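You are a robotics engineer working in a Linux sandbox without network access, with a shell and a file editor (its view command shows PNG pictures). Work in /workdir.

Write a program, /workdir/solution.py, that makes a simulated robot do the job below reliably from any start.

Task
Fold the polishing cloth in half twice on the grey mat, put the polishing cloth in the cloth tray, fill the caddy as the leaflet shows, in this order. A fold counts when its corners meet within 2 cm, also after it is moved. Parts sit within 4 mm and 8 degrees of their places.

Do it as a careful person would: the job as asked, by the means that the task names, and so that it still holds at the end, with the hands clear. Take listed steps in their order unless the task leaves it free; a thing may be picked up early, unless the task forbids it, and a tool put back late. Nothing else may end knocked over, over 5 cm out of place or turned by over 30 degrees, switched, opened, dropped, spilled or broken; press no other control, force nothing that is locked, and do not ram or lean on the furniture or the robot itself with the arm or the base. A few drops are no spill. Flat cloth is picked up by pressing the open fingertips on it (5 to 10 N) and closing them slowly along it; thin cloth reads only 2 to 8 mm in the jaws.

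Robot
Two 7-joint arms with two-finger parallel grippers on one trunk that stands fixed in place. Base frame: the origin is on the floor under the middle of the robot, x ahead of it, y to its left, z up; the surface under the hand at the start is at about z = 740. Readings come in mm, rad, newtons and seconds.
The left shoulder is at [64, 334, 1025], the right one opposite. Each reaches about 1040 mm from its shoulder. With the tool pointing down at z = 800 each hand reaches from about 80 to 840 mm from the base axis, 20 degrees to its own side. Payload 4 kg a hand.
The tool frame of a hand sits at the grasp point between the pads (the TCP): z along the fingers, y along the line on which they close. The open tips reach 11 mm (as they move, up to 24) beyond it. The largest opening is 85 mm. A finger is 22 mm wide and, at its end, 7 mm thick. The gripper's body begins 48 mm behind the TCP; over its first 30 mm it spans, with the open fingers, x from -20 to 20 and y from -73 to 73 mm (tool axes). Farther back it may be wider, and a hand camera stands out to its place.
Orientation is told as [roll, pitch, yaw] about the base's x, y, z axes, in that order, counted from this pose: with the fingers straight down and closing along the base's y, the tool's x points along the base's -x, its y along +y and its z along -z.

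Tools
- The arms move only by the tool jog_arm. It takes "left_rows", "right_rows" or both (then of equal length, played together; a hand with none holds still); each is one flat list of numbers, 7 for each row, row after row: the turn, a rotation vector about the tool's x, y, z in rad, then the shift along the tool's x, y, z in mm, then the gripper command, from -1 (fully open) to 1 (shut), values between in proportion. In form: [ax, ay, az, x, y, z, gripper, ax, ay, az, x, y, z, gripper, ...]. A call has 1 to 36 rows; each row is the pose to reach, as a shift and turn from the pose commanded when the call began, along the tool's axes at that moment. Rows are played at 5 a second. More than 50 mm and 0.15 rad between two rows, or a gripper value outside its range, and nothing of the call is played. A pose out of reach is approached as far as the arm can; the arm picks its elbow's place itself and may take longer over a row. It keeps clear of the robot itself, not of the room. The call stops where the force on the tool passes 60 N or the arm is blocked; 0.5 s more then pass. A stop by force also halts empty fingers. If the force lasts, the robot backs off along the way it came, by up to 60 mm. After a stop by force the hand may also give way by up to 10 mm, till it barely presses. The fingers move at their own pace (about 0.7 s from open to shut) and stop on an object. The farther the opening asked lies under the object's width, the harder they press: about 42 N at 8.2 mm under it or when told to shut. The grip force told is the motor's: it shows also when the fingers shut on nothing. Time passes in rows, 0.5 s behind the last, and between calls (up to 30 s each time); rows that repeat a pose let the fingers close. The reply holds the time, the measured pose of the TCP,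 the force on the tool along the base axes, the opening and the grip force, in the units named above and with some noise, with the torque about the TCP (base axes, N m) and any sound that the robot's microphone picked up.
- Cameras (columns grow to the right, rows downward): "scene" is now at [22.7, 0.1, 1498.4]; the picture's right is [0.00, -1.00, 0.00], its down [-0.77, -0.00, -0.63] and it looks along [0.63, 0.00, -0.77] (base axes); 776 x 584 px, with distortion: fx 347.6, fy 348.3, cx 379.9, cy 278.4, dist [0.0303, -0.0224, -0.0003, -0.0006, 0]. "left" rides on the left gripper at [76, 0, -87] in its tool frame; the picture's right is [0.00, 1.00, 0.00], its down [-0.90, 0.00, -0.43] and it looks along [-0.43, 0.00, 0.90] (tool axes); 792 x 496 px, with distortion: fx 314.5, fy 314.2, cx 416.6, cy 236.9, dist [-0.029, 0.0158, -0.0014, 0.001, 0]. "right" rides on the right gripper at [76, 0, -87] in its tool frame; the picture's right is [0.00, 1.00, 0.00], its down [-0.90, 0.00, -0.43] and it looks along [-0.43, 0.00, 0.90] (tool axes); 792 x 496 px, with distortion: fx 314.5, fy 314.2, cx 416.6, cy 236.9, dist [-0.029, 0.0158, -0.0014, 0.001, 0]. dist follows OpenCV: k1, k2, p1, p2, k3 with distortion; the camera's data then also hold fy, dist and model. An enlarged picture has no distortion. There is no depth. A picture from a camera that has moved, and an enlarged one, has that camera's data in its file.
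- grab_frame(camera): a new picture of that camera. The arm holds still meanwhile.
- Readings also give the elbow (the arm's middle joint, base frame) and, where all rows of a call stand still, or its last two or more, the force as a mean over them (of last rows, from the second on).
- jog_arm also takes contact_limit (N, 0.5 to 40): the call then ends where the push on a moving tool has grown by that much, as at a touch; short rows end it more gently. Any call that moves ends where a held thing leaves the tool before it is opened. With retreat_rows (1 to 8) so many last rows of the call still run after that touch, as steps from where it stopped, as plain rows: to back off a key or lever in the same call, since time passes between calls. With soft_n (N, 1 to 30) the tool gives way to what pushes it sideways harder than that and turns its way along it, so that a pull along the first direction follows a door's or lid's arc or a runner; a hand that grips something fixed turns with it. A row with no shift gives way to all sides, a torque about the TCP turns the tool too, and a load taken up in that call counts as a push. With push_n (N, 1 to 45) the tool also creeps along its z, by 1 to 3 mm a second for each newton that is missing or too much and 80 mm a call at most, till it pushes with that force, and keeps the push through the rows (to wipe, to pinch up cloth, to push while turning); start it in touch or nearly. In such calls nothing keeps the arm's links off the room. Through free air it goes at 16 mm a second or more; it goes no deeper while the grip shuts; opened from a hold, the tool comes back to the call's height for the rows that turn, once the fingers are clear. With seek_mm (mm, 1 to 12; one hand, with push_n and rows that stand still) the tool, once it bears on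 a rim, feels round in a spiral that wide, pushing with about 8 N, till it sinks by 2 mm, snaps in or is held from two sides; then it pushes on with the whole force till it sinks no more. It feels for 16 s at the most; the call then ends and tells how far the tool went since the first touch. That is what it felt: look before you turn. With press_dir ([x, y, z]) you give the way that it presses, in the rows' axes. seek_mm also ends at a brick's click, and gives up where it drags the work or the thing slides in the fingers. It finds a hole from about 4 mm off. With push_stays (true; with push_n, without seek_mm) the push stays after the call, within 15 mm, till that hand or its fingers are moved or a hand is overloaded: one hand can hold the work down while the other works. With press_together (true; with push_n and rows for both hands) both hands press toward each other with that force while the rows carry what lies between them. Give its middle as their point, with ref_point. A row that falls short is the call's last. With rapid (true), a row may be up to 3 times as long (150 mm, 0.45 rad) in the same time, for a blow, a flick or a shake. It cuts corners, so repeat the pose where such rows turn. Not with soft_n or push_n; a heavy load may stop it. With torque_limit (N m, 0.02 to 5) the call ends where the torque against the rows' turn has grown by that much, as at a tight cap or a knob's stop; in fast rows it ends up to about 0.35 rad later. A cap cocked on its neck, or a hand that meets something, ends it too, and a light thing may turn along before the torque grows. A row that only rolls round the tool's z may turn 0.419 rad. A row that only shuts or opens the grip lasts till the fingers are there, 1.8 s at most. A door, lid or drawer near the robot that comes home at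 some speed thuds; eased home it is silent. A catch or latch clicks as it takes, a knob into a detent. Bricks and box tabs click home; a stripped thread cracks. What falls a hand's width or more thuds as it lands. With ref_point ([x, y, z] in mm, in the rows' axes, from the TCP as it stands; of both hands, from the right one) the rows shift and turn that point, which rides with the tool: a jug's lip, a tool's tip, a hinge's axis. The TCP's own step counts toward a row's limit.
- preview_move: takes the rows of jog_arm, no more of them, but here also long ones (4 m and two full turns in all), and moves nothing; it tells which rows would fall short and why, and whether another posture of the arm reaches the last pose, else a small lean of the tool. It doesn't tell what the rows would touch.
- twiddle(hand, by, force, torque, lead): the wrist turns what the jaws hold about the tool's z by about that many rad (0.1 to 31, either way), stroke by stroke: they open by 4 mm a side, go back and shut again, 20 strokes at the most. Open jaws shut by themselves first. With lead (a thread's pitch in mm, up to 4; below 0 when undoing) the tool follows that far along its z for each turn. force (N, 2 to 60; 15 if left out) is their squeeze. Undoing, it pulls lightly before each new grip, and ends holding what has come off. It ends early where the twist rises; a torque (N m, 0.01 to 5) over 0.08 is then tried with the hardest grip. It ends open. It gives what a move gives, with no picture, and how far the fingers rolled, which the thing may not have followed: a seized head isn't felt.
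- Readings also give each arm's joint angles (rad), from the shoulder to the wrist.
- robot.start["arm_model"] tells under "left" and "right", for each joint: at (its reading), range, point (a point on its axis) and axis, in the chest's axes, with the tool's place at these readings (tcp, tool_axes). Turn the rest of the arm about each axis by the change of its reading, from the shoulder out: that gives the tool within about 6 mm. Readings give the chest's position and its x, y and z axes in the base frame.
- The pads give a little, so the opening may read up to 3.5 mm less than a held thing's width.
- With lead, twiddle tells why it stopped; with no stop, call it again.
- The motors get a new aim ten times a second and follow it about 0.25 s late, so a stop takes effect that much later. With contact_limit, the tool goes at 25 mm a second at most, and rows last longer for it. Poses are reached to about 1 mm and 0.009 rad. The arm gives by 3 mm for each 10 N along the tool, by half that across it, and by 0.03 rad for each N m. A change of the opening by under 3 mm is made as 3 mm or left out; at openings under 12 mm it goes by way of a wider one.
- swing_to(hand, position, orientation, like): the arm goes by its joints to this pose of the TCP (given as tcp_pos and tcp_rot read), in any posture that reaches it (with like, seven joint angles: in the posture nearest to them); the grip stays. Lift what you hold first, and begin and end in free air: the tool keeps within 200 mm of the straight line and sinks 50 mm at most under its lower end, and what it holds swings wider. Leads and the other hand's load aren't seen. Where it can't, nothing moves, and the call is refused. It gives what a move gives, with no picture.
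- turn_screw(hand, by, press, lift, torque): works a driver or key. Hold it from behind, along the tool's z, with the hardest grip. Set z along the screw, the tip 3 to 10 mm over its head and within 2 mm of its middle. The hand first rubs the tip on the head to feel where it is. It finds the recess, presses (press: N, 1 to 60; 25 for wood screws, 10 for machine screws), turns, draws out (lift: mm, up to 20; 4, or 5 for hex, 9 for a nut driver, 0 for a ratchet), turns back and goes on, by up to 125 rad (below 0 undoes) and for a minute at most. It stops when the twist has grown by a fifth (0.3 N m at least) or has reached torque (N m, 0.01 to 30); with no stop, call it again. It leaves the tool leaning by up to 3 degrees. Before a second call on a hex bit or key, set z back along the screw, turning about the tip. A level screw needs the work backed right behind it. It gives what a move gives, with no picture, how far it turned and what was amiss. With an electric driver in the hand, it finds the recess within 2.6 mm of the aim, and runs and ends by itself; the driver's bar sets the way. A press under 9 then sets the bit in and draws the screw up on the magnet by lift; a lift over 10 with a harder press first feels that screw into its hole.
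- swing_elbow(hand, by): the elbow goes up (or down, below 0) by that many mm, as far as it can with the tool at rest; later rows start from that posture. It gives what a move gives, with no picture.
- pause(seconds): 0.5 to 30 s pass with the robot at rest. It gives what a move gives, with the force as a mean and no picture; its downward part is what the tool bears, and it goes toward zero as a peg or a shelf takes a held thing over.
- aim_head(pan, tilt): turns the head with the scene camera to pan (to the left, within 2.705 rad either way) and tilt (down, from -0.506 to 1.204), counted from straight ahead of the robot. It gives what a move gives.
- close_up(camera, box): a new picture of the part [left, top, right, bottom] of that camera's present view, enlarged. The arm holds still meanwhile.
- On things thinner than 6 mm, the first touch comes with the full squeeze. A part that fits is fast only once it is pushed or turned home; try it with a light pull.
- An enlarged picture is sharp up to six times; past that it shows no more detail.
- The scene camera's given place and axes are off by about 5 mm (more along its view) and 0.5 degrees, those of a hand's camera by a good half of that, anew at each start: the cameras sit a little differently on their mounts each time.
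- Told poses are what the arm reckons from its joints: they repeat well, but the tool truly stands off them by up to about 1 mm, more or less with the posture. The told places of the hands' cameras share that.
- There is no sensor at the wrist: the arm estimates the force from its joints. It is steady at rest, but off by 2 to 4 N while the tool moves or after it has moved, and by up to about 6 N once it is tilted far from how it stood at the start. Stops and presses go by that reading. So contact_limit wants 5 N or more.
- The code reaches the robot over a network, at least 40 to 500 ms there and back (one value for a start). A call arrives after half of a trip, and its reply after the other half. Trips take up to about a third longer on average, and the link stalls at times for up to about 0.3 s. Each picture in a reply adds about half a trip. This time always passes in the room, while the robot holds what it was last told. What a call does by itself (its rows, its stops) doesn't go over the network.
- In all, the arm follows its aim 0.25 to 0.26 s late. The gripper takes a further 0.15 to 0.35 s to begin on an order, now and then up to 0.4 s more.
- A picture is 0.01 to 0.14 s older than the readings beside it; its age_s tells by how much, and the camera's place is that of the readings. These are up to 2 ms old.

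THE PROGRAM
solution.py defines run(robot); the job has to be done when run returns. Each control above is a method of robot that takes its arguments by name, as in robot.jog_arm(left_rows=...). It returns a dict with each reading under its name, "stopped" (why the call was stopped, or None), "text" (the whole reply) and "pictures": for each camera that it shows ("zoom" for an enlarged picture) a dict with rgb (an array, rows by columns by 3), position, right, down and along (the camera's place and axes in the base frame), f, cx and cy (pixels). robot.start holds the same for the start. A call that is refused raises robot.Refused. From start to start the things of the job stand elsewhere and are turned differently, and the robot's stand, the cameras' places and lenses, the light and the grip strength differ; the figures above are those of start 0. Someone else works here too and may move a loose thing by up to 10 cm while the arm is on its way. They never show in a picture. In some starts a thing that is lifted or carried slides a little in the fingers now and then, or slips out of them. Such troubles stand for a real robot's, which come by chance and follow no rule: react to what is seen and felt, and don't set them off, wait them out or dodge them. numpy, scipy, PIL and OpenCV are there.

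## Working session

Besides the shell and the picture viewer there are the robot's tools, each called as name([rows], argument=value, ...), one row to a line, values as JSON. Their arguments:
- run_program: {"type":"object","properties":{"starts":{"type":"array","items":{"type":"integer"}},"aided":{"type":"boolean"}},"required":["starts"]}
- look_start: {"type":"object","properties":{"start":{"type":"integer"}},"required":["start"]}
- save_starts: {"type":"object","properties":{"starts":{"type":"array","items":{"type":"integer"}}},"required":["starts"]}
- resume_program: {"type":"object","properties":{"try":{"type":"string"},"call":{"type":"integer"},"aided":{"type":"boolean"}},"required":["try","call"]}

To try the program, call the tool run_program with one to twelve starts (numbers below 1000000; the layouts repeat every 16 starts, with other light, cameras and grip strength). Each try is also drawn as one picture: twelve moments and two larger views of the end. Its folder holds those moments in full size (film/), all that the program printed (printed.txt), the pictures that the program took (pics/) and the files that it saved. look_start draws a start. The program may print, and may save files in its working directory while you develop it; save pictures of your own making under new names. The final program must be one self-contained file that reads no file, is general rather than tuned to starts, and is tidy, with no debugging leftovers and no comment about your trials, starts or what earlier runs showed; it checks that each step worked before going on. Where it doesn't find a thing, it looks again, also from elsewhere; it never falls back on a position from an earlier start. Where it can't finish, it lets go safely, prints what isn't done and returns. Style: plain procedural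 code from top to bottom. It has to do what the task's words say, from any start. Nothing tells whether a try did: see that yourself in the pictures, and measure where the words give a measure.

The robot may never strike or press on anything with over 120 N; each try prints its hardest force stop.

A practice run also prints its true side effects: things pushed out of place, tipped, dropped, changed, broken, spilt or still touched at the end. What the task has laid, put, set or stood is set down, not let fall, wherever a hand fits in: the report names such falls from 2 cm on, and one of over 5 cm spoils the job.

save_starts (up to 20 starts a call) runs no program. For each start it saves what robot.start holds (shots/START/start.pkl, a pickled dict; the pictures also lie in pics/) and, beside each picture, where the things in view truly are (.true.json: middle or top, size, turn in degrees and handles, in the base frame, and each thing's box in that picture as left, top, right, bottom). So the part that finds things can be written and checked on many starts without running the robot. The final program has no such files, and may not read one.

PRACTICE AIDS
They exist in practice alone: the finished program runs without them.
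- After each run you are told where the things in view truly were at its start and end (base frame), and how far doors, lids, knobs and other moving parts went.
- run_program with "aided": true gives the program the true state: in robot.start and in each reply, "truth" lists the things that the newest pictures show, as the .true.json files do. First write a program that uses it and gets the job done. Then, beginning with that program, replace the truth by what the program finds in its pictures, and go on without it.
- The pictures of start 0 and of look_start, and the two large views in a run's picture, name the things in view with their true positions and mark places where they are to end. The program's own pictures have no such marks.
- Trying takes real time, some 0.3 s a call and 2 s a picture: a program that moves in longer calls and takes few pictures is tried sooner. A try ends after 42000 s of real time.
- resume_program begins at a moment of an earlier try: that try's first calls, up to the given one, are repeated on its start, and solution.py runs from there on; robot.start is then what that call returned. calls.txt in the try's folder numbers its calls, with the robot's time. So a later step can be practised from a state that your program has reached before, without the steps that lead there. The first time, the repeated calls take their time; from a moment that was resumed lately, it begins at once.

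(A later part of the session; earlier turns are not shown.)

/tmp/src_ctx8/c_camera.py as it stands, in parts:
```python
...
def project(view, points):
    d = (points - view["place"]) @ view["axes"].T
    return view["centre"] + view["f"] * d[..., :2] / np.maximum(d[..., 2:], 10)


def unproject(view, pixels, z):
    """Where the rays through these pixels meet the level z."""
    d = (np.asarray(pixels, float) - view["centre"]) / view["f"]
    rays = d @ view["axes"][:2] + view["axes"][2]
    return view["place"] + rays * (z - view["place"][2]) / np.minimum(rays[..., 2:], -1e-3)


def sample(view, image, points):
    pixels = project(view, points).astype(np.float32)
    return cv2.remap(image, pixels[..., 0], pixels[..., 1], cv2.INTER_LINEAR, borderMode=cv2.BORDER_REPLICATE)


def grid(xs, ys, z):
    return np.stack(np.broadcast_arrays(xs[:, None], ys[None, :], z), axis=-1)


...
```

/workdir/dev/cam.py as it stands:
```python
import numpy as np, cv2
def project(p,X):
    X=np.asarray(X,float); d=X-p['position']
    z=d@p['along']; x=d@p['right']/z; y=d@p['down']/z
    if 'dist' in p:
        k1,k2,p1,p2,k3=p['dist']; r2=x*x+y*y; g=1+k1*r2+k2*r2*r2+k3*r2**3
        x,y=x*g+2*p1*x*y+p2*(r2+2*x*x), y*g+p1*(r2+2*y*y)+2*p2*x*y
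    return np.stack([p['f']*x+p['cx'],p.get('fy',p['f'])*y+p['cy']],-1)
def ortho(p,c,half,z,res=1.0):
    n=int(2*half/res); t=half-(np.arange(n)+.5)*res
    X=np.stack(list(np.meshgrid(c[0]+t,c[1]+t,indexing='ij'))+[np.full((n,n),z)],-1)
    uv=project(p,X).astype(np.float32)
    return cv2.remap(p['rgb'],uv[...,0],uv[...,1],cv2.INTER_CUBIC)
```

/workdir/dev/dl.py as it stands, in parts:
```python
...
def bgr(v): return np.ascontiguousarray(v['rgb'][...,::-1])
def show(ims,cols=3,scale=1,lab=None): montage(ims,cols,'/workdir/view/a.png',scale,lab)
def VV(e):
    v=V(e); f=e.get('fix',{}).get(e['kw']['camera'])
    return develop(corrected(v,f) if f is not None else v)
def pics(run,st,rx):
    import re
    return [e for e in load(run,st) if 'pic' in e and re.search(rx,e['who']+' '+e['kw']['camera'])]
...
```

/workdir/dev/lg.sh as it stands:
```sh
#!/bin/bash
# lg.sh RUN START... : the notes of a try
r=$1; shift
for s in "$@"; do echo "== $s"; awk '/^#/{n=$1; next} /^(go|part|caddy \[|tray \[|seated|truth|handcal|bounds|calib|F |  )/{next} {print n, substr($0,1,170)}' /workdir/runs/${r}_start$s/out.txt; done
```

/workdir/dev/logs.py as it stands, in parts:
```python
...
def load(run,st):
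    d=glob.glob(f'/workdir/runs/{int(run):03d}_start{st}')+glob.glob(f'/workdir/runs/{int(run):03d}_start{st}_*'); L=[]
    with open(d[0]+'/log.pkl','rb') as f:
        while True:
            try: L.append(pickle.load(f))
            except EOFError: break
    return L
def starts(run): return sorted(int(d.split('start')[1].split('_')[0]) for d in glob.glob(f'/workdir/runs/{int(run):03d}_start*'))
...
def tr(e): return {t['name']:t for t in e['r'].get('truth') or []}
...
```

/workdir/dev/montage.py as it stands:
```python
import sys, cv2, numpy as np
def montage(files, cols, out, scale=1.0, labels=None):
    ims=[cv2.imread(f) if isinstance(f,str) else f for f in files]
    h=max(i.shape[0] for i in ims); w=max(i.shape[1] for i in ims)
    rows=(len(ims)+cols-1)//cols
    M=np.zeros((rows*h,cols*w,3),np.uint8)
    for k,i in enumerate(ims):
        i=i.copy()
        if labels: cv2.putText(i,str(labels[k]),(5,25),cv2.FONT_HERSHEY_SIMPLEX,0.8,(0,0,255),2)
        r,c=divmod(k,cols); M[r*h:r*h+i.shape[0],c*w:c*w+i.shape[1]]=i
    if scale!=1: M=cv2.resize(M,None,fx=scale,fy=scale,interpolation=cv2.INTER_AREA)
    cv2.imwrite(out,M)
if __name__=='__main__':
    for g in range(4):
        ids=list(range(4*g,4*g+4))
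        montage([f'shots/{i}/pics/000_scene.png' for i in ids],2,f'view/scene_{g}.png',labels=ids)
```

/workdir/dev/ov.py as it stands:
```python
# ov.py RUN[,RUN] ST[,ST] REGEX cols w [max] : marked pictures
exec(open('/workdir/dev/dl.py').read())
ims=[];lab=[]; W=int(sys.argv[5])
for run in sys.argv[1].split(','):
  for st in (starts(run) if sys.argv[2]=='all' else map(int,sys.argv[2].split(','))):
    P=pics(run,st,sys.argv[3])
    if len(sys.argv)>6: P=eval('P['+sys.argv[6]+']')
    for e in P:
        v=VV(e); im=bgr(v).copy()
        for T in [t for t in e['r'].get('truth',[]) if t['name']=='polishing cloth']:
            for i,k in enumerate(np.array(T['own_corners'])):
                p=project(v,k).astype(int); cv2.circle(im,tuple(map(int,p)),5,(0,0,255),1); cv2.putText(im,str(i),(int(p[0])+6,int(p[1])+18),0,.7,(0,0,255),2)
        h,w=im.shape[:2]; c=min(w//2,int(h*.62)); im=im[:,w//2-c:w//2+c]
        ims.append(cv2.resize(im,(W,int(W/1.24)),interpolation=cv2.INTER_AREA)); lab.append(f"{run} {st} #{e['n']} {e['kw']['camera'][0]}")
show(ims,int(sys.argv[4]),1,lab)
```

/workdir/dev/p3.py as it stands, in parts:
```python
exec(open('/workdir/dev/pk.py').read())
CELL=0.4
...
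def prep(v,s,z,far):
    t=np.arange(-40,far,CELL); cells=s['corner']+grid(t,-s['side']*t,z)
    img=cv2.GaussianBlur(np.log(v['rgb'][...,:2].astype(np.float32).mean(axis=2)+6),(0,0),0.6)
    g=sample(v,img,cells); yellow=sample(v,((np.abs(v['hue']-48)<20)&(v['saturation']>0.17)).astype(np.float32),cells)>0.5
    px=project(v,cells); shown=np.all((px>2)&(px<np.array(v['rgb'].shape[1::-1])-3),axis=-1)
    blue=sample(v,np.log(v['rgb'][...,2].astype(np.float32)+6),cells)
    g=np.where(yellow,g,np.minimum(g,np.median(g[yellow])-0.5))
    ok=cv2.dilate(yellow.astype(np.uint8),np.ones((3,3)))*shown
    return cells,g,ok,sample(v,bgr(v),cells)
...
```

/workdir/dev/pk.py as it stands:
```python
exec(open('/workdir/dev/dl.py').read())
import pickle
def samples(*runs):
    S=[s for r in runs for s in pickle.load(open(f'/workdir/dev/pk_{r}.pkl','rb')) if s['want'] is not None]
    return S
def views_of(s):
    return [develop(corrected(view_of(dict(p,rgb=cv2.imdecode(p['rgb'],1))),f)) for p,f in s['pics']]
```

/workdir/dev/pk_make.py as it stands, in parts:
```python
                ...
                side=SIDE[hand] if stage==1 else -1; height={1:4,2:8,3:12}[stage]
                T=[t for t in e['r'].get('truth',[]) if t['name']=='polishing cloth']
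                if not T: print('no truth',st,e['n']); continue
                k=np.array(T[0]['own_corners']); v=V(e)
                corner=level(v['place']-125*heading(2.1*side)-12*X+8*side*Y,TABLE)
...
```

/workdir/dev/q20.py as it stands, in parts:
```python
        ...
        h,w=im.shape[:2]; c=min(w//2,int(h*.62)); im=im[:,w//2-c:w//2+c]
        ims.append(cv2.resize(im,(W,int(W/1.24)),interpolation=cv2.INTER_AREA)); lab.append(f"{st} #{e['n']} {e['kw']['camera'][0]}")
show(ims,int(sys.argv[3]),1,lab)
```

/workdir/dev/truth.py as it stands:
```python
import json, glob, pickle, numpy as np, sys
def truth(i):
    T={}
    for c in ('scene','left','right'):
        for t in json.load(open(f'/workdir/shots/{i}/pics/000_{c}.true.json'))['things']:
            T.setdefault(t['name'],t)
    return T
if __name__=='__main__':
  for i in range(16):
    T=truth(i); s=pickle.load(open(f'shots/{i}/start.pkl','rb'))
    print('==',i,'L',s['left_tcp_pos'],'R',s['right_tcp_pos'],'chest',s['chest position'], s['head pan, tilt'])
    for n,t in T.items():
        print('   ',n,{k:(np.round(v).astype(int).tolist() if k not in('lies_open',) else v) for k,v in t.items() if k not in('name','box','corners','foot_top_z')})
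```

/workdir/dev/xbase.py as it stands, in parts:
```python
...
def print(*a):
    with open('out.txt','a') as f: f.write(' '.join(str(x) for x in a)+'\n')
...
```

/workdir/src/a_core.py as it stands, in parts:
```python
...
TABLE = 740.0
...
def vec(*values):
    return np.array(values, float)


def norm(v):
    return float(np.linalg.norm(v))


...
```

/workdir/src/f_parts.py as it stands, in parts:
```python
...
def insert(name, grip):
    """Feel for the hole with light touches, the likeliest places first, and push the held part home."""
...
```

```bash
cd /workdir && kill -- -$(cat /tmp/bash_jobs.1000/c7896ea223bb/pid) 2>/dev/null; cat > dev/lc.py <<'EOF'
PAR=dict(lo=0.025,hi=0.07,base=0.3,lam=0.8,skip=6,slope=0.22,neg=0.4,prior=1.0,w0=0.5,lo0=0.012)
def edge_scores(shade, on_cloth, lo):
    """For each cell, how well a layer's edge runs from there to the last column, with no other edge in the rows beyond it."""
    P=PAR
    along, across = np.meshgrid(np.arange(-6, 7), np.arange(-6, 7))
    steps = []
    for slope in (0, -0.4, 0.4, -0.8, 0.8):
        u, w = np.array([across - slope * along, along + slope * across]) / np.hypot(1, slope)
        kernel = u * (np.exp(-u ** 2) - 0.085 * np.exp(-u ** 2 / 6)) * np.exp(-w ** 2 / 12)
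        step = cv2.filter2D(shade, -1, 2 * kernel / np.abs(kernel).sum())
        steps.append(np.maximum(step, -0.4 * step) * (1 - 0.3 * abs(slope)))
    edge = np.clip((np.max(steps, axis=0) - lo) / (2*lo), 0, 1) * on_cloth
    beyond = np.maximum.accumulate((edge * (np.argmax(steps, axis=0) < 3))[::-1])[::-1]
    scores = edge - P['base'] - P['lam'] * np.pad(beyond[P['skip']:], ((0, P['skip']), (0, 0)))
    for column in range(scores.shape[1] - 2, -1, -1):
        scores[:, column] += np.maximum(scores[:, column + 1], maximum_filter1d(scores[:, column + 1], 3) - P['slope'])
    return scores


def layer_corners(views, corner, side, height):
    """Where the top layer's corner and the lowest layer's lie; the latter is expected at the given corner."""
    P=PAR
    inside, floor = np.arange(-40, 68, 0.5), corner[2]
    cells = corner + grid(inside, -side * inside, height)
    rises = np.arange(-4, 9 if height < 6 else 21)
    scores = np.zeros((len(rises), *cells.shape[:2])) - P['prior']*np.abs(rises - 2)[:, None, None]
    for view,lo,w in zip(views,(P['lo0'],P['lo'])[-len(views):],(P['w0'],1)[-len(views):]):
        yellow = np.pad((np.abs(view["hue"] - 48) < 20) & (view["saturation"] > 0.17), 0).astype(np.float32)
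        cloth = sample(view, yellow, cells) > 0.5
        shade = sample(view, np.log(cv2.GaussianBlur(view["rgb"][..., :2].mean(axis=2, dtype=np.float32), (0, 0), 0.7) + 6), cells)
        shade = np.where(cloth, shade, np.minimum(shade, np.median(shade[cloth]) - 0.5))
        pixels = project(view, cells)
        on_cloth = maximum_filter(cloth, 3) & np.all((pixels > 2) & (pixels < np.array(yellow.shape[::-1]) - 3), axis=-1)
        wedge = np.where(on_cloth, edge_scores(shade, on_cloth, lo) + edge_scores(shade.T, on_cloth.T, lo).T, -500)
        parallax = (cells[108, 108] - view["place"])[:2] * (1, -side) / (view["place"][2] - cells[0, 0, 2])
        scores += [w*shift(maximum_filter(wedge,3), -2 * rise * parallax, order=0, cval=-500) for rise in rises]
    rise, row, column = np.unravel_index(np.argmax(scores), scores.shape)
    top = cells[row, column] + rises[rise] * Z
    view=views[0]
    yellow = ((np.abs(view["hue"] - 48) < 20) & (view["saturation"] > 0.17)).astype(np.float32)
    cells = cells + (1.5 - height) * Z
    cloth = sample(view, yellow, cells) > 0.5
    cloth = cv2.morphologyEx(cloth.astype(np.uint8), cv2.MORPH_OPEN, np.ones((3, 3)))
    labels = cv2.connectedComponents(cloth)[1]
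    cloth = labels == np.argmax(np.bincount(labels[cloth > 0]))
    tips = cells[cloth & (cv2.GaussianBlur(cloth.astype(np.float32), (0, 0), 5) < P.get('frac',0.4))]
    tips = tips[(np.linalg.norm(tips - corner, axis=1) < 22) & (np.linalg.norm(tips - unproject(view, project(view, top), tips[:1, 2].sum()), axis=1) > P.get('ex',5))]
    signs = vec(1, -side, 0)
    if len(tips): return top, tips[np.argmin(tips @ signs)] - 1.5 * signs, 1
    return top, corner + signs * np.maximum(signs * (top - corner), 0), 0
EOF
cat > dev/p5.py <<'EOF'
exec(open('/workdir/dev/pk.py').read())
from scipy.ndimage import maximum_filter1d, maximum_filter, shift
exec(open('/workdir/dev/lc.py').read())
S=[s for s in samples('027') if norm(s['k'][s['want'][0]]-s['corner'])<55 and not(s['st']==1275 and s['n']>200 and s['hand']=='left')]
for s in S: s['V']=[{k:v[k] for k in ('place','f','axes','centre','rgb','hue','saturation')} for v in views_of(s)]
def ev(verbose=False):
    R=[]
    for s in S:
        fl=4*(s['stage']==3); f=vec(1,-s['side'],1)
        top,bot,seen=layer_corners(s['V'],s['corner']+fl*Z,s['side'],s['height']-fl+(1 if s['stage']==1 else 3))
        t,b=s['k'][list(s['want'])]; R.append((*(top-t)*f,*((bot-b)*f)[:2],seen))
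        if verbose: print(s['st'],s['n'],s['stage'],s['hand'][0],'true',np.round((t-b)*f),'z',t[2]-TABLE,'top err',np.round(R[-1][:3]),'bot err',np.round(R[-1][3:5]),seen,'*'*int(norm(np.subtract(R[-1][:2],R[-1][3:5]))/4))
    R=np.array(R); m=np.median(R,axis=0); d=R[:,:2]-R[:,3:5]; e=np.linalg.norm(d-np.median(d,axis=0),axis=1); et=np.linalg.norm(R[:,:2]-m[:2],axis=1)
    return m.round(1),'diff',np.percentile(e,[50,75,90]).round(1),np.minimum(e,12).mean().round(2),'top',np.minimum(et,12).mean().round(2)
print(*ev(True))
P0=dict(PAR)
for k,vals in eval(sys.argv[1]).items():
    for x in vals: PAR=dict(P0,**{k:x}); print(k,x,*ev(),flush=True)
EOF
time python3 dev/p5.py 'dict(w0=(0,1),prior=(3,))'
```

```text
1157 85 1 l true [17. 18.  2.] z 3.0 top err [-31.   2.   4.] bot err [-1.  1.] 1 *******
1157 97 1 l true [ 3. 13.  2.] z 3.0 top err [-29.   3.   5.] bot err [-1.  1.] 1 *******
1157 77 1 r true [14. -8.  1.] z 2.0 top err [-1.  0.  5.] bot err [-1.  0.] 1 
1157 86 1 r true [-3. -9.  6.] z 7.0 top err [-1.  0.  0.] bot err [ 2. -1.] 0 
1157 98 1 r true [-4. -6.  7.] z 8.0 top err [-1.  1. -1.] bot err [-0. -1.] 0 
1171 83 1 l true [-5. -2.  3.] z 4.0 top err [-0. -1.  3.] bot err [-5.  2.] 0 *
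1171 95 1 l true [-31.  20.   0.] z 1.0 top err [ 0. -2.  4.] bot err [-2. -1.] 1 
1171 107 1 l true [11. -2.  5.] z 6.0 top err [-1. -1.  1.] bot err [-2. -0.] 1 
1171 116 1 l true [0. 2. 3.] z 4.0 top err [-1. -2.  3.] bot err [0. 0.] 0 
1171 173 3 l true [ 9.  4. 10.] z 15.0 top err [-1. -1.  2.] bot err [  7. -13.] 1 ***
1171 183 3 l true [ 3.  1. 10.] z 15.0 top err [-1. -1.  2.] bot err [  2. -16.] 1 ***
1171 84 1 r true [ 4. 24.  0.] z 3.0 top err [ 4. -2.  4.] bot err [-0.  0.] 1 *
1171 96 1 r true [2. 2. 2.] z 3.0 top err [-1. -2.  4.] bot err [1. 5.] 0 *
1171 108 1 r true [ 5. 13. 11.] z 12.0 top err [ 2. -5. -5.] bot err [-1. -0.] 1 *
1171 117 1 r true [ 2.  9. 11.] z 12.0 top err [  0. -10.  -5.] bot err [ 2. -1.] 0 **
1171 142 2 r true [-4. 25. 11.] z 12.0 top err [ 1. -0.  1.] bot err [-0. -1.] 1 
1171 155 2 r true [ 0. -4. 10.] z 11.0 top err [-0.  0.  2.] bot err [  4. -16.] 1 ****
1193 112 1 l true [ 1. -2.  1.] z 2.0 top err [-1. -2.  4.] bot err [ 0. -1.] 0 
1193 124 1 l true [-3.  7.  0.] z 1.0 top err [-1. -1.  4.] bot err [-1. -1.] 1 
1193 181 3 l true [ 4. 12. 21.] z 29.0 top err [-7.  7. -6.] bot err [-1.  0.] 1 **
1193 191 3 l true [-1. -4. 14.] z 19.0 top err [-1.  1. -2.] bot err [1. 2.] 0 
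1193 113 1 r true [-4. 12.  6.] z 7.0 top err [ 1. -1.  0.] bot err [-2.  1.] 1 
1193 125 1 r true [0. 5. 9.] z 10.0 top err [ 1. -4. -3.] bot err [2. 6.] 0 **
1193 150 2 r true [-7.  8. 23.] z 24.0 top err [  1.   6. -11.] bot err [-2.  1.] 1 *
1193 163 2 r true [-3.  0. 22.] z 23.0 top err [  0.   6. -10.] bot err [2. 6.] 0 
1224 111 1 l true [-8. 12.  3.] z 4.0 top err [0. 0. 1.] bot err [-0. -0.] 1 
1224 123 1 l true [2. 7. 5.] z 6.0 top err [-1. -1.  1.] bot err [-0. -0.] 1 
1224 177 3 l true [ 1. 22.  9.] z 14.0 top err [-1. -1.  3.] bot err [-1.  1.] 1 
1224 187 3 l true [-5.  0. 13.] z 18.0 top err [ 0. -0. -1.] bot err [  2. -15.] 1 ***
1224 112 1 r true [11. -3.  5.] z 6.0 top err [0. 1. 1.] bot err [-1.  2.] 1 
1224 124 1 r true [2. 0. 9.] z 10.0 top err [-3.  1. -3.] bot err [2. 1.] 0 *
1224 149 2 r true [3. 9. 9.] z 10.0 top err [-0.  1.  3.] bot err [-1.  1.] 1 
1224 159 2 r true [2. 1. 8.] z 9.0 top err [-1.  0.  4.] bot err [1. 1.] 0 
1275 69 1 l true [-3.  9.  0.] z 1.0 top err [-1. -0.  5.] bot err [-0. -1.] 1 
1275 81 1 l true [-10.  14.   0.] z 1.0 top err [-0. -1.  4.] bot err [-1. -1.] 1 
1275 93 1 l true [-10.  13.   0.] z 1.0 top err [-0. -1.  5.] bot err [-1. -0.] 1 
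1275 105 1 l true [-7. 13.  0.] z 1.0 top err [-1. -1.  4.] bot err [-0. -0.] 1 
1275 70 1 r true [10.  9.  5.] z 6.0 top err [-2. -0.  1.] bot err [-2. -0.] 1 
1275 82 1 r true [7. 5. 3.] z 4.0 top err [-4. -4.  3.] bot err [4. 4.] 0 **
1275 94 1 r true [4. 5. 4.] z 5.0 top err [-2. -1.  2.] bot err [2. 4.] 0 *
1275 106 1 r true [3. 1. 9.] z 10.0 top err [-5. -1. -5.] bot err [1. 1.] 0 *
1275 229 1 r true [ 1. -3.  0.] z 1.0 top err [-1. -1.  3.] bot err [ 2. -0.] 0 
1275 238 1 r true [0. 0. 2.] z 3.0 top err [-2. -1.  1.] bot err [-0. -1.] 0 
1275 247 1 r true [0. 0. 2.] z 3.0 top err [-2. -1.  3.] bot err [ 1. -1.] 0 
1275 256 1 r true [0. 0. 2.] z 3.0 top err [-2.  0.  0.] bot err [2. 0.] 0 *
1275 265 1 r true [-7.  2.  0.] z 1.0 top err [-2. -1.  3.] bot err [1. 1.] 0 *
1293 86 1 l true [-5.  9.  0.] z 1.0 top err [-1. -2.  3.] bot err [-1. -2.] 1 
1293 98 1 l true [-2.  4.  0.] z 1.0 top err [ 0. -4.  4.] bot err [0. 0.] 0 *
1293 165 3 l true [ 4. 16.  9.] z 14.0 top err [-2. -2.  3.] bot err [-2. -1.] 1 
1293 175 3 l true [ 3. 12.  9.] z 14.0 top err [-2. -3.  3.] bot err [-2. -1.] 1 
1293 185 3 l true [3. 2. 9.] z 14.0 top err [-3. -3.  3.] bot err [ 5. -4.] 1 *
1293 87 1 r true [ 2. -8.  5.] z 6.0 top err [ 0. -2.  1.] bot err [2. 0.] 0 
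1293 99 1 r true [ 1. -5.  5.] z 6.0 top err [-0. -3.  1.] bot err [ 1. -0.] 0 
1293 124 2 r true [-3. 44.  6.] z 7.0 top err [-1. -6.  6.] bot err [-4. -1.] 1 *
1293 137 2 r true [-1.  8.  8.] z 9.0 top err [-1. -6.  4.] bot err [1. 2.] 0 **
1293 147 2 r true [-1.  1.  9.] z 10.0 top err [ 0. -3.  3.] bot err [ 1. -0.] 0 
1310 175 1 l true [28. 16. -3.] z 4.0 top err [-29. -17.   3.] bot err [1. 3.] 0 *********
1310 184 1 l true [ 5. 16. -2.] z 3.0 top err [ -9. -13.   4.] bot err [3. 3.] 0 *****
1310 238 3 l true [-3. 23. 14.] z 21.0 top err [  2. -12.  -1.] bot err [-13.   4.] 1 *****
1310 251 3 l true [-1.  2. 14.] z 19.0 top err [  1. -17.  -2.] bot err [-10.  -7.] 1 ***
1310 176 1 r true [ 5. -1.  0.] z 7.0 top err [8. 5. 0.] bot err [13.  4.] 0 *
1310 185 1 r true [3. 1. 0.] z 6.0 top err [1. 2. 1.] bot err [-2. -3.] 1 *
1310 210 2 r true [ 9. 41. 12.] z 17.0 top err [26.  6. -4.] bot err [-2. -3.] 1 *******
1310 220 2 r true [-3. -2. 10.] z 12.0 top err [  2. -15.   1.] bot err [2. 1.] 0 ****
1327 121 1 l true [-11.  13.   6.] z 7.0 top err [-1.  0.  0.] bot err [-1.  0.] 1 
1327 133 1 l true [1. 1. 7.] z 8.0 top err [-0. -0. -1.] bot err [1. 1.] 0 
1327 187 3 l true [ 6. 33.  9.] z 16.0 top err [ 1. -5.  1.] bot err [-0. -1.] 1 *
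1327 197 3 l true [ 5.  1. 13.] z 20.0 top err [-1. -3. -3.] bot err [-1.  1.] 1 *
1327 122 1 r true [15. -7.  3.] z 6.0 top err [-1. -2.  1.] bot err [-2. -2.] 1 
1327 134 1 r true [5. 1. 6.] z 8.0 top err [-4. -3. -1.] bot err [4. 0.] 0 **
1327 159 2 r true [ 1. 16. 13.] z 15.0 top err [-2. -2. -3.] bot err [-2. -1.] 1 
1327 169 2 r true [ 2.  2. 13.] z 15.0 top err [-3. -3. -2.] bot err [ 8. -6.] 1 **
1334 106 1 l true [3. 2. 2.] z 3.0 top err [-4. -2.  3.] bot err [-1.  3.] 0 *
1334 115 1 l true [0. 5. 2.] z 3.0 top err [-3. -3.  4.] bot err [-1.  2.] 0 *
1334 172 3 l true [ 8.  9. 13.] z 18.0 top err [ 0. -0. -1.] bot err [-1. -2.] 1 
1334 182 3 l true [ 3.  5. 14.] z 19.0 top err [ 0. -0. -2.] bot err [-1. -1.] 1 
1334 107 1 r true [7. 4. 0.] z 4.0 top err [-4. -3.  3.] bot err [3. 2.] 0 **
1334 116 1 r true [ 3. -2.  4.] z 6.0 top err [-5.  1. -2.] bot err [3. 2.] 0 *
1334 141 2 r true [-3.  4. 20.] z 21.0 top err [-1.  1. -8.] bot err [1. 5.] 0 *
1334 154 2 r true [-3. -3. 15.] z 16.0 top err [-2. -1. -3.] bot err [ -0. -10.] 1 **
[-0.7 -1.1  1.  -0.2 -0.1  1. ] diff [ 3.3  7.3 15.3] 4.94 top 3.4
w0 0 [-2.1 -3.   2.  -0.8 -0.4  1. ] diff [ 2.8  7.  16.2] 4.78 top 3.89
w0 1 [-0.7 -1.1  1.  -0.2  0.   1. ] diff [ 3.9  8.1 15.7] 5.31 top 3.62
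prior 3 [-0.7 -1.3  2.  -0.2 -0.3  1. ] diff [ 3.2  7.2 15.6] 4.95 top 3.43
real	1m36.742s
user	1m35.313s
sys	0m1.740s
```

```bash
cd /workdir && cat > dev/sp.py <<'EOF'
import sys,glob,re
for run in sys.argv[1:]:
  for d in sorted(glob.glob(f'/workdir/runs/{run}_start*')):
    out=[]; on=True
    for l in open(d+'/out.txt'):
        w=l.split()
        if not w: continue
        if w[0]=='W' and w[1]=='1': out.append('w'+'/'.join(f'{float(x):.1f}' for x in w[2:]))
        elif w[0]=='taut': out.append(f'| S{float(w[2]):.0f}')
        elif w[0]=='tip': out.append(f'{w[1][0].upper()}f{float(w[-1]):.0f}')
        elif w[0]=='K' and w[1]=='flat': out.append('FLAT')
        elif w[0]=='FAILED' and w[1]!='carry': out.append('FAIL('+' '.join(w[-2:])+')')
    print(d[-14:].replace('_start',' ').split('/')[-1],' '.join(out))
EOF
python3 dev/sp.py 025 026 027
```

```text
025 961 
026 1056 w6.3 w11.1 | S122 Rf10 w2.3 | S356 Lf1 w1.7 | S283 FLAT
026 1057 w2.3 w8.1 | S138 Rf13 w2.9 | S280 Lf3 w1.6 | S285 FLAT
026 1058 w2.5 w7.5 | S127 Rf4 w2.5 | S357 Lf5 w2.0 | S286 FLAT FAIL(far out)
026 1060 w7.2 w2.1 | S194 Rf6 w2.4 | S363 Lf1 w1.5 | S286 FLAT
026 1062 w2.9 w6.4 | S123 Rf7 w1.9 | S286 Rf2 w3.5 | S264 Rf14 w1.9 | S353 Lf8 w1.6 | S248 Rf13 w3.2 FAIL(lie flat)
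026 1064 w2.7 w4.1 | S106 Rf8 w2.4 | S303 Lf3 w1.6 | S285 FLAT
026 1065 FAIL(the caddy)
026 1066 w2.4 w2.9 | S122 Rf8 w2.4 | S340 Lf3 w1.5 | S285 FLAT
026 1067 w4.1 w3.6 | S142 Rf9 w2.4 | S359 Lf1 w1.5 | S282 FLAT
026 1069 w2.9 w4.8 | S128 Rf6 w2.4 | S348 Lf2 w1.7 | S286 FLAT
026 1070 w2.0 w5.6 | S136 Rf6 w2.4 | S348 Lf3 w0.0 w2.0 | S282 FLAT
026 1071 w8.0 w4.5 | S152 Rf6 w2.0 | S349 Lf1 w0.0 w2.0 | S289 FLAT
027 1157 FAIL(the caddy) w2.1 w2.4 | S203 Rf10 w2.4 | S350 Lf1 w0.0 w1.0 | S281 FLAT FAIL(in half)
027 1171 w3.2 w3.2 | S123 Rf10 w2.4 | S354 Lf1 w1.5 | S284 FLAT
027 1193 w2.6 w2.9 | S117 Rf8 w2.6 | S376 Lf2 w1.6 | S284 FLAT
027 1204 w1.7 w2.9 | S195 Rf25 w2.4 | S310 Lf26 w1.7 | S334 Rf5 w2.4 | S257 Lf16 w10.1 FAIL(cloth slipped) w1.7 FAIL(the cloth)
027 1224 w2.9 w3.6 | S103 Rf10 w2.5 | S299 Lf4 w1.4 | S282 FLAT
027 1244 FAIL(the caddy) w8.0 w7.3 | S80 Rf26 w2.4 | S282 FAIL(the cloth)
027 1255 w2.9 w3.9 | S102 Rf8 w2.3 | S328 Lf9 w1.3 FAIL(cloth slipped) w6.8 w7.3 | S243 Rf8 w2.1 | S309 Lf12 w7.3 | S251 Rf1 w1.6 | S303 w2.1/2.3 | S277 Rf6 w2.9 | S410 Lf13 w3.6 | S264 Lf32 w3.9 | S409 Rf16 w2.3 FAIL(lie flat)
027 1275 w2.7 w2.7 | S117 Rf18 w2.3 | S356 Lf2 w1.6 | S284 FLAT FAIL(far out) w2.3 w7.0 | S88 Rf74 w2.0 | S270 Lf3 w1.6 | S329 Rf3 w2.3 | S272 w2.7/2.0 | S209 w2.0/2.0 | S287 FLAT FAIL(the cloth)
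027 1293 w3.2 w6.8 | S132 Rf5 w2.4 | S359 Lf3 w1.9 | S297 FLAT
027 1310 w3.9 w3.5 | S117 Rf19 w2.3 | S271 Lf9 w1.2 | S305 FAIL(the cloth) w1.6 w2.3 | S364 Rf16 w2.3 | S284 Lf12 w1.6 | S240 Rf13 w2.3 | S253 Lf28 w1.6 | S331 Rf3 w2.0 | S317 Lf3 w2.3 | S281 FLAT
027 1327 w3.0 w11.8 | S135 Rf7 w2.3 | S367 Lf3 w1.5 | S306 FLAT
027 1334 w2.4 w2.9 | S109 Rf5 w2.4 | S345 Lf1 w0.0 w1.6 | S284 FLAT
```

```bash
cd /workdir && cat > dev/p6.py <<'EOF'
exec(open('/workdir/dev/dl.py').read())
# first two lay-outs of every start
ims=[];lab=[]
for run in sys.argv[1].split(','):
  for st in starts(run):
    P=pics(run,st,'^cloth_outline<(lay_out|take_near)')
    for e in P[:4]+[None]*(4-len(P[:4])):
        if e is None: ims.append(np.zeros((9,9,3),np.uint8)); lab.append(''); continue
        v=VV(e); o=pickle.loads(e['state']).get('origin') if 'state' in e else None
        cells=o+grid(np.arange(330,-60,-1.7),np.arange(260,-260,-1.7),2); im=sample(v,bgr(v),cells)
        for T in [t for t in e['r'].get('truth',[]) if t['name']=='polishing cloth']:
            for i,k in enumerate(np.array(T['own_corners'])):
                q=unproject(v,project(v,k),742)-o; p=(int((260-q[1])/1.7),int((330-q[0])/1.7)); cv2.circle(im,p,3,(0,0,255),-1); cv2.putText(im,str(i),(p[0]+3,p[1]+14),0,.5,(0,0,255),1)
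        ims.append(im); lab.append(f"{st} #{e['n']}")
show(ims,8,0.78,lab)
EOF
sed -i '2i import pickle' dev/p6.py; python3 dev/p6.py 026,027
```

```text
(no output)
```

View /workdir/view/a.png

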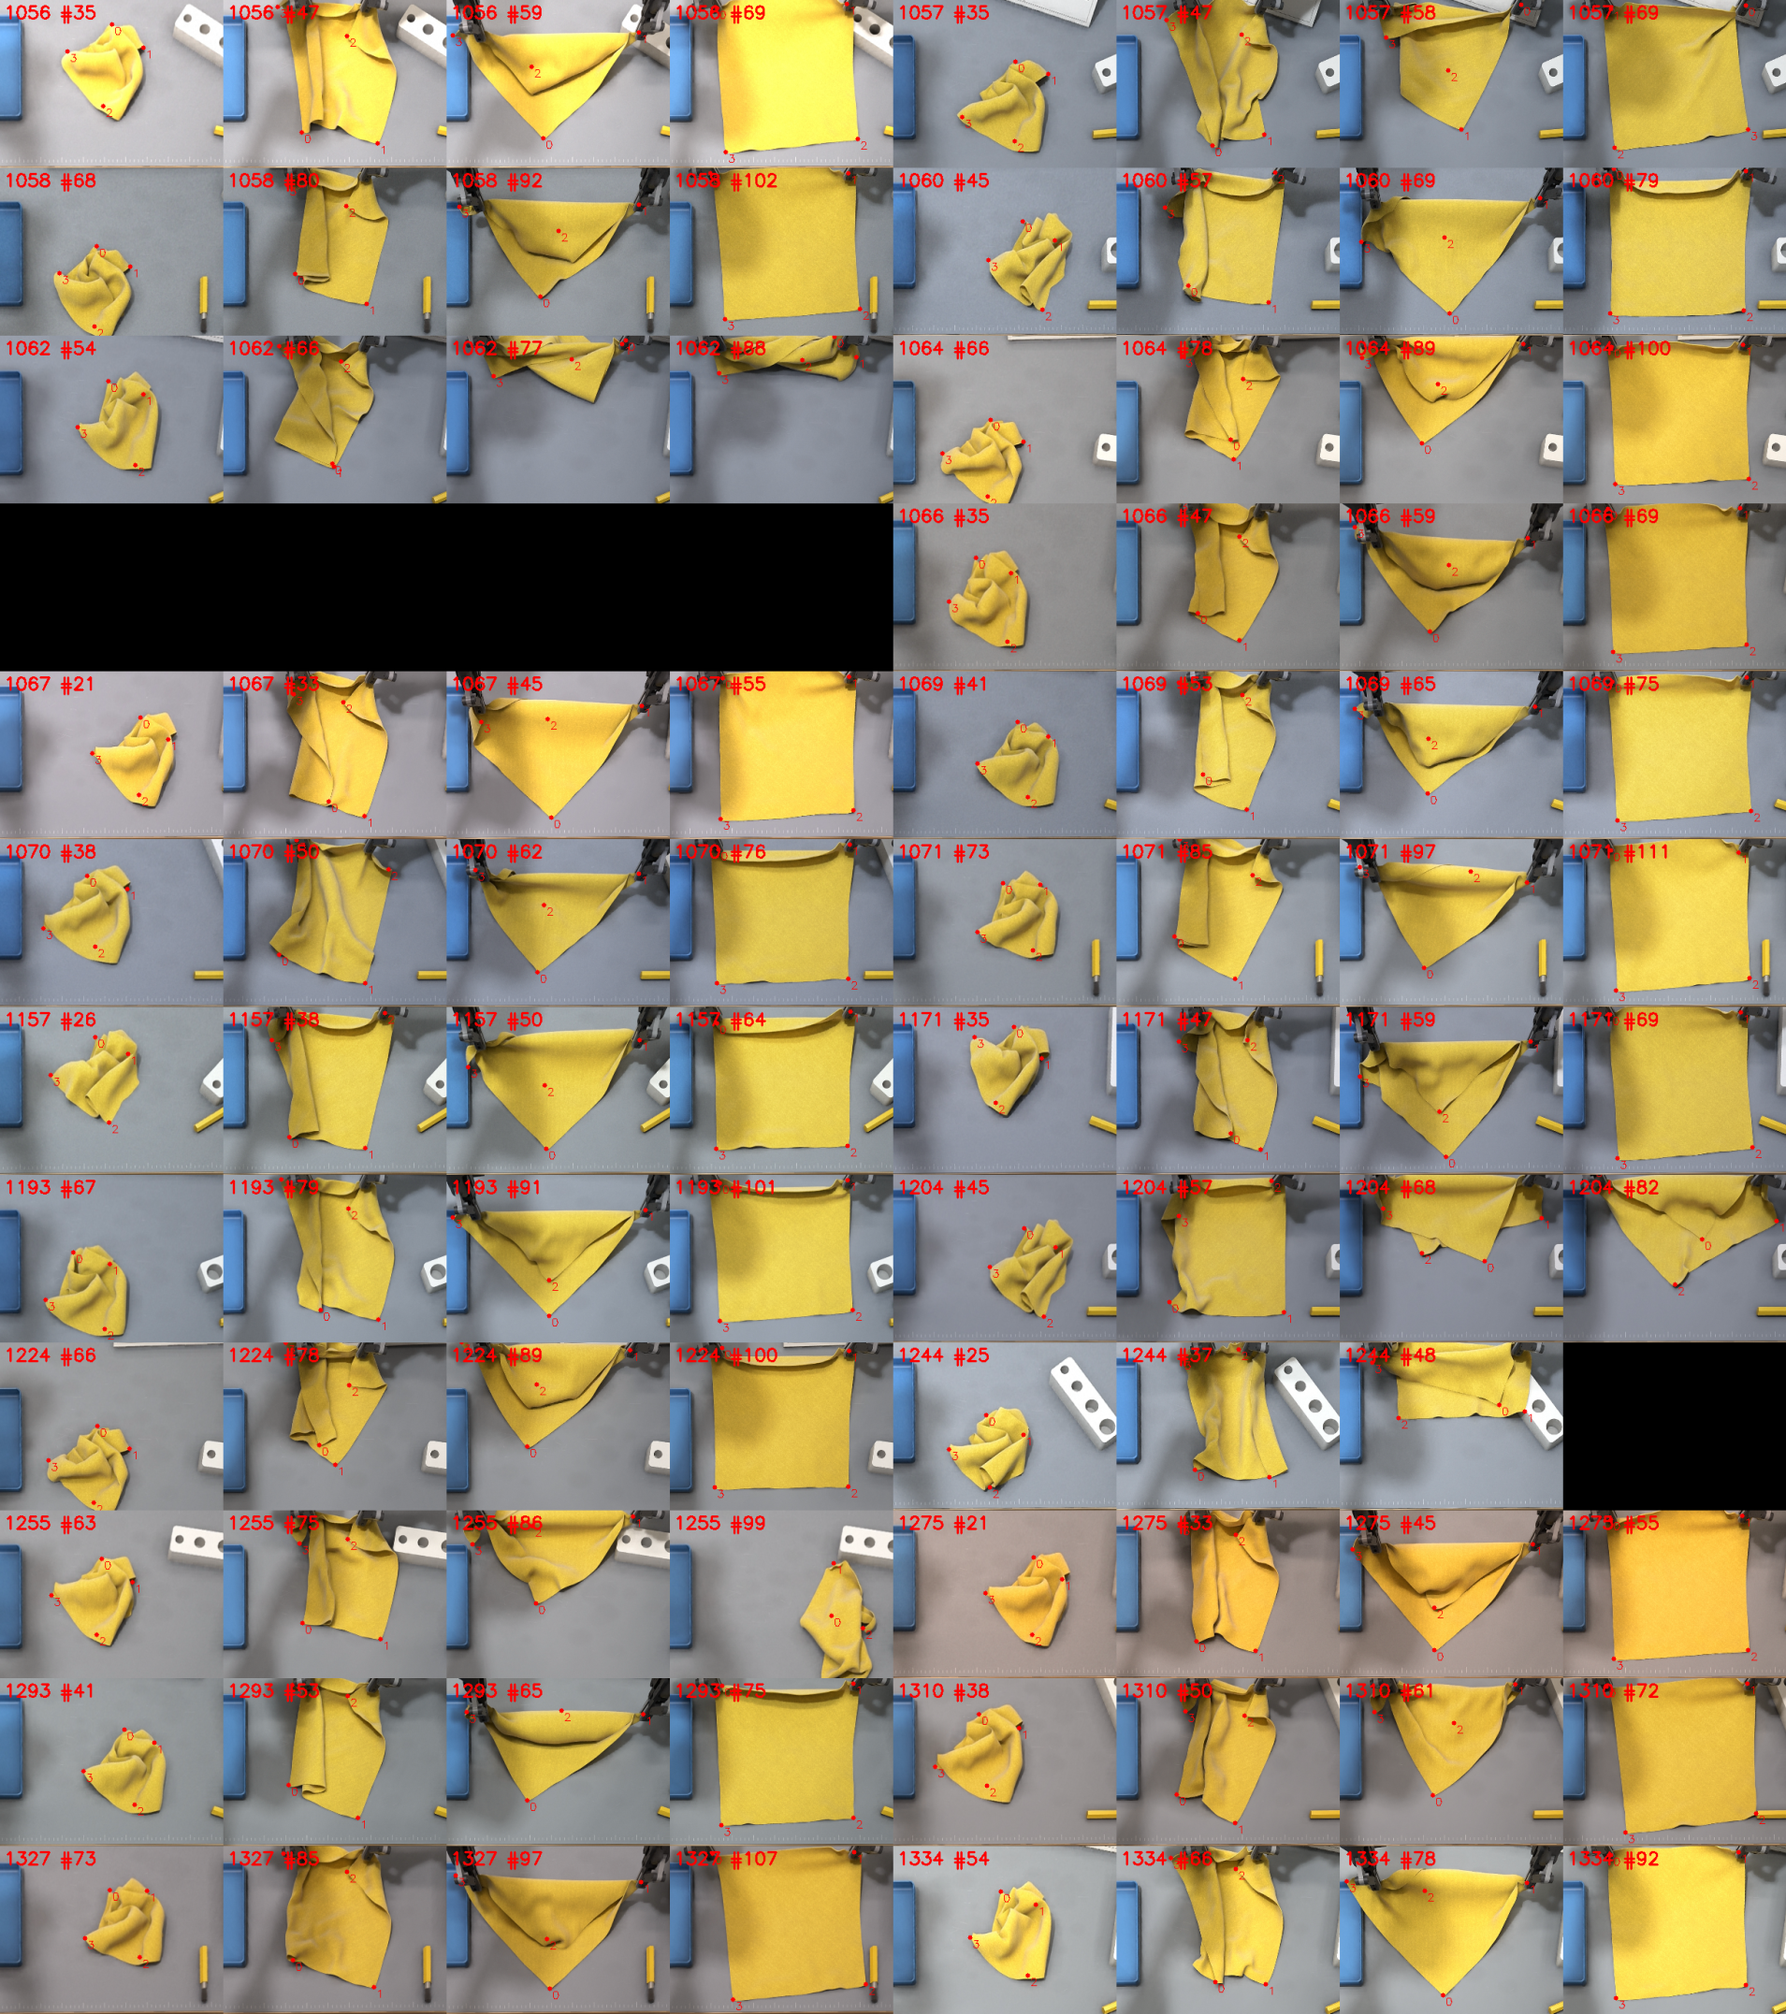

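```bash
cd /workdir && dev/lg.sh 027 1224 | head -14; python3 - <<'EOF'
import sys; sys.path.insert(0,'/workdir/dev')
from logs import *
last=None
for e in load('027',1224):
    t=tr(e).get('dust blower')
    if t:
        p=np.round(t.get('middle') or t.get('top'))
        if last is None or np.abs(p-last).max()>2: print(e['n'],e['who'],p)
        last=p
EOF
python3 dev/ov.py 027 1224 'survey|take|shift' 4 480
```

```text
== 1224
#8 survey [] [412,-265,768] -1.72 [] [478,-523,740] [0,0,1] [632,-348,740] [0,0,1] [604,-206,740] [0,0,1] [324,-344,748] [-0.11,-0.99,0]
#17 V 60 39 28
#18 survey [] [413,-267,768] -1.71 [] [481,-526,740] [0,0,1] [633,-349,740] [0,0,1] [604,-207,740] [0,0,1] [325,-348,748] [-0.09,-1,0]
#19 caddy grip [0,-110,0] 18.62
#32 survey [] [413,-378,768] -1.71 [] [481,-526,740] [0,0,1] [633,-349,740] [0,0,1] [604,-207,740] [0,0,1] [325,-348,748] [-0.1,-1,0]
#33 plan dust blower 23.49 0.55 1 0 [633,-349,799] [0.26,-0.45,-0.85] [0.43,-0.74,0.52]
#39 took dust blower [634,-351,740] [0,0,1] 43.90 9.80
#49 survey [] [413,-378,768] -1.71 [] [481,-527,740] [0,0,1] [604,-207,740] [0,0,1] [325,-347,748] [-0.11,-0.99,0] [613,-359,740] [0,0,1]
#50 plan swab tube 28.00 0 1 0 [604,-207,812] [0,0,-1] [1,0,0]
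#55 took swab tube [602,-207,740] [0,0,1] 24.50 17.20
#63 survey [] [413,-378,768] -1.71 [] [481,-526,740] [0,0,1] [325,-348,748] [-0.1,-0.99,0] [613,-359,740] [0,0,1] [517,-362,740] [0,0,1]
#64 origin [369,-73,740] 248.55
#69 W 1 2.90AttributeError: 'NoneType' object has no attribute 'rint'

The above exception was the direct cause of the following exception:

Traceback (most recent call last):
  File "<stdin>", line 7, in <module>
TypeError: loop of ufunc does not support argument 0 of type NoneType which has no callable rint method
```

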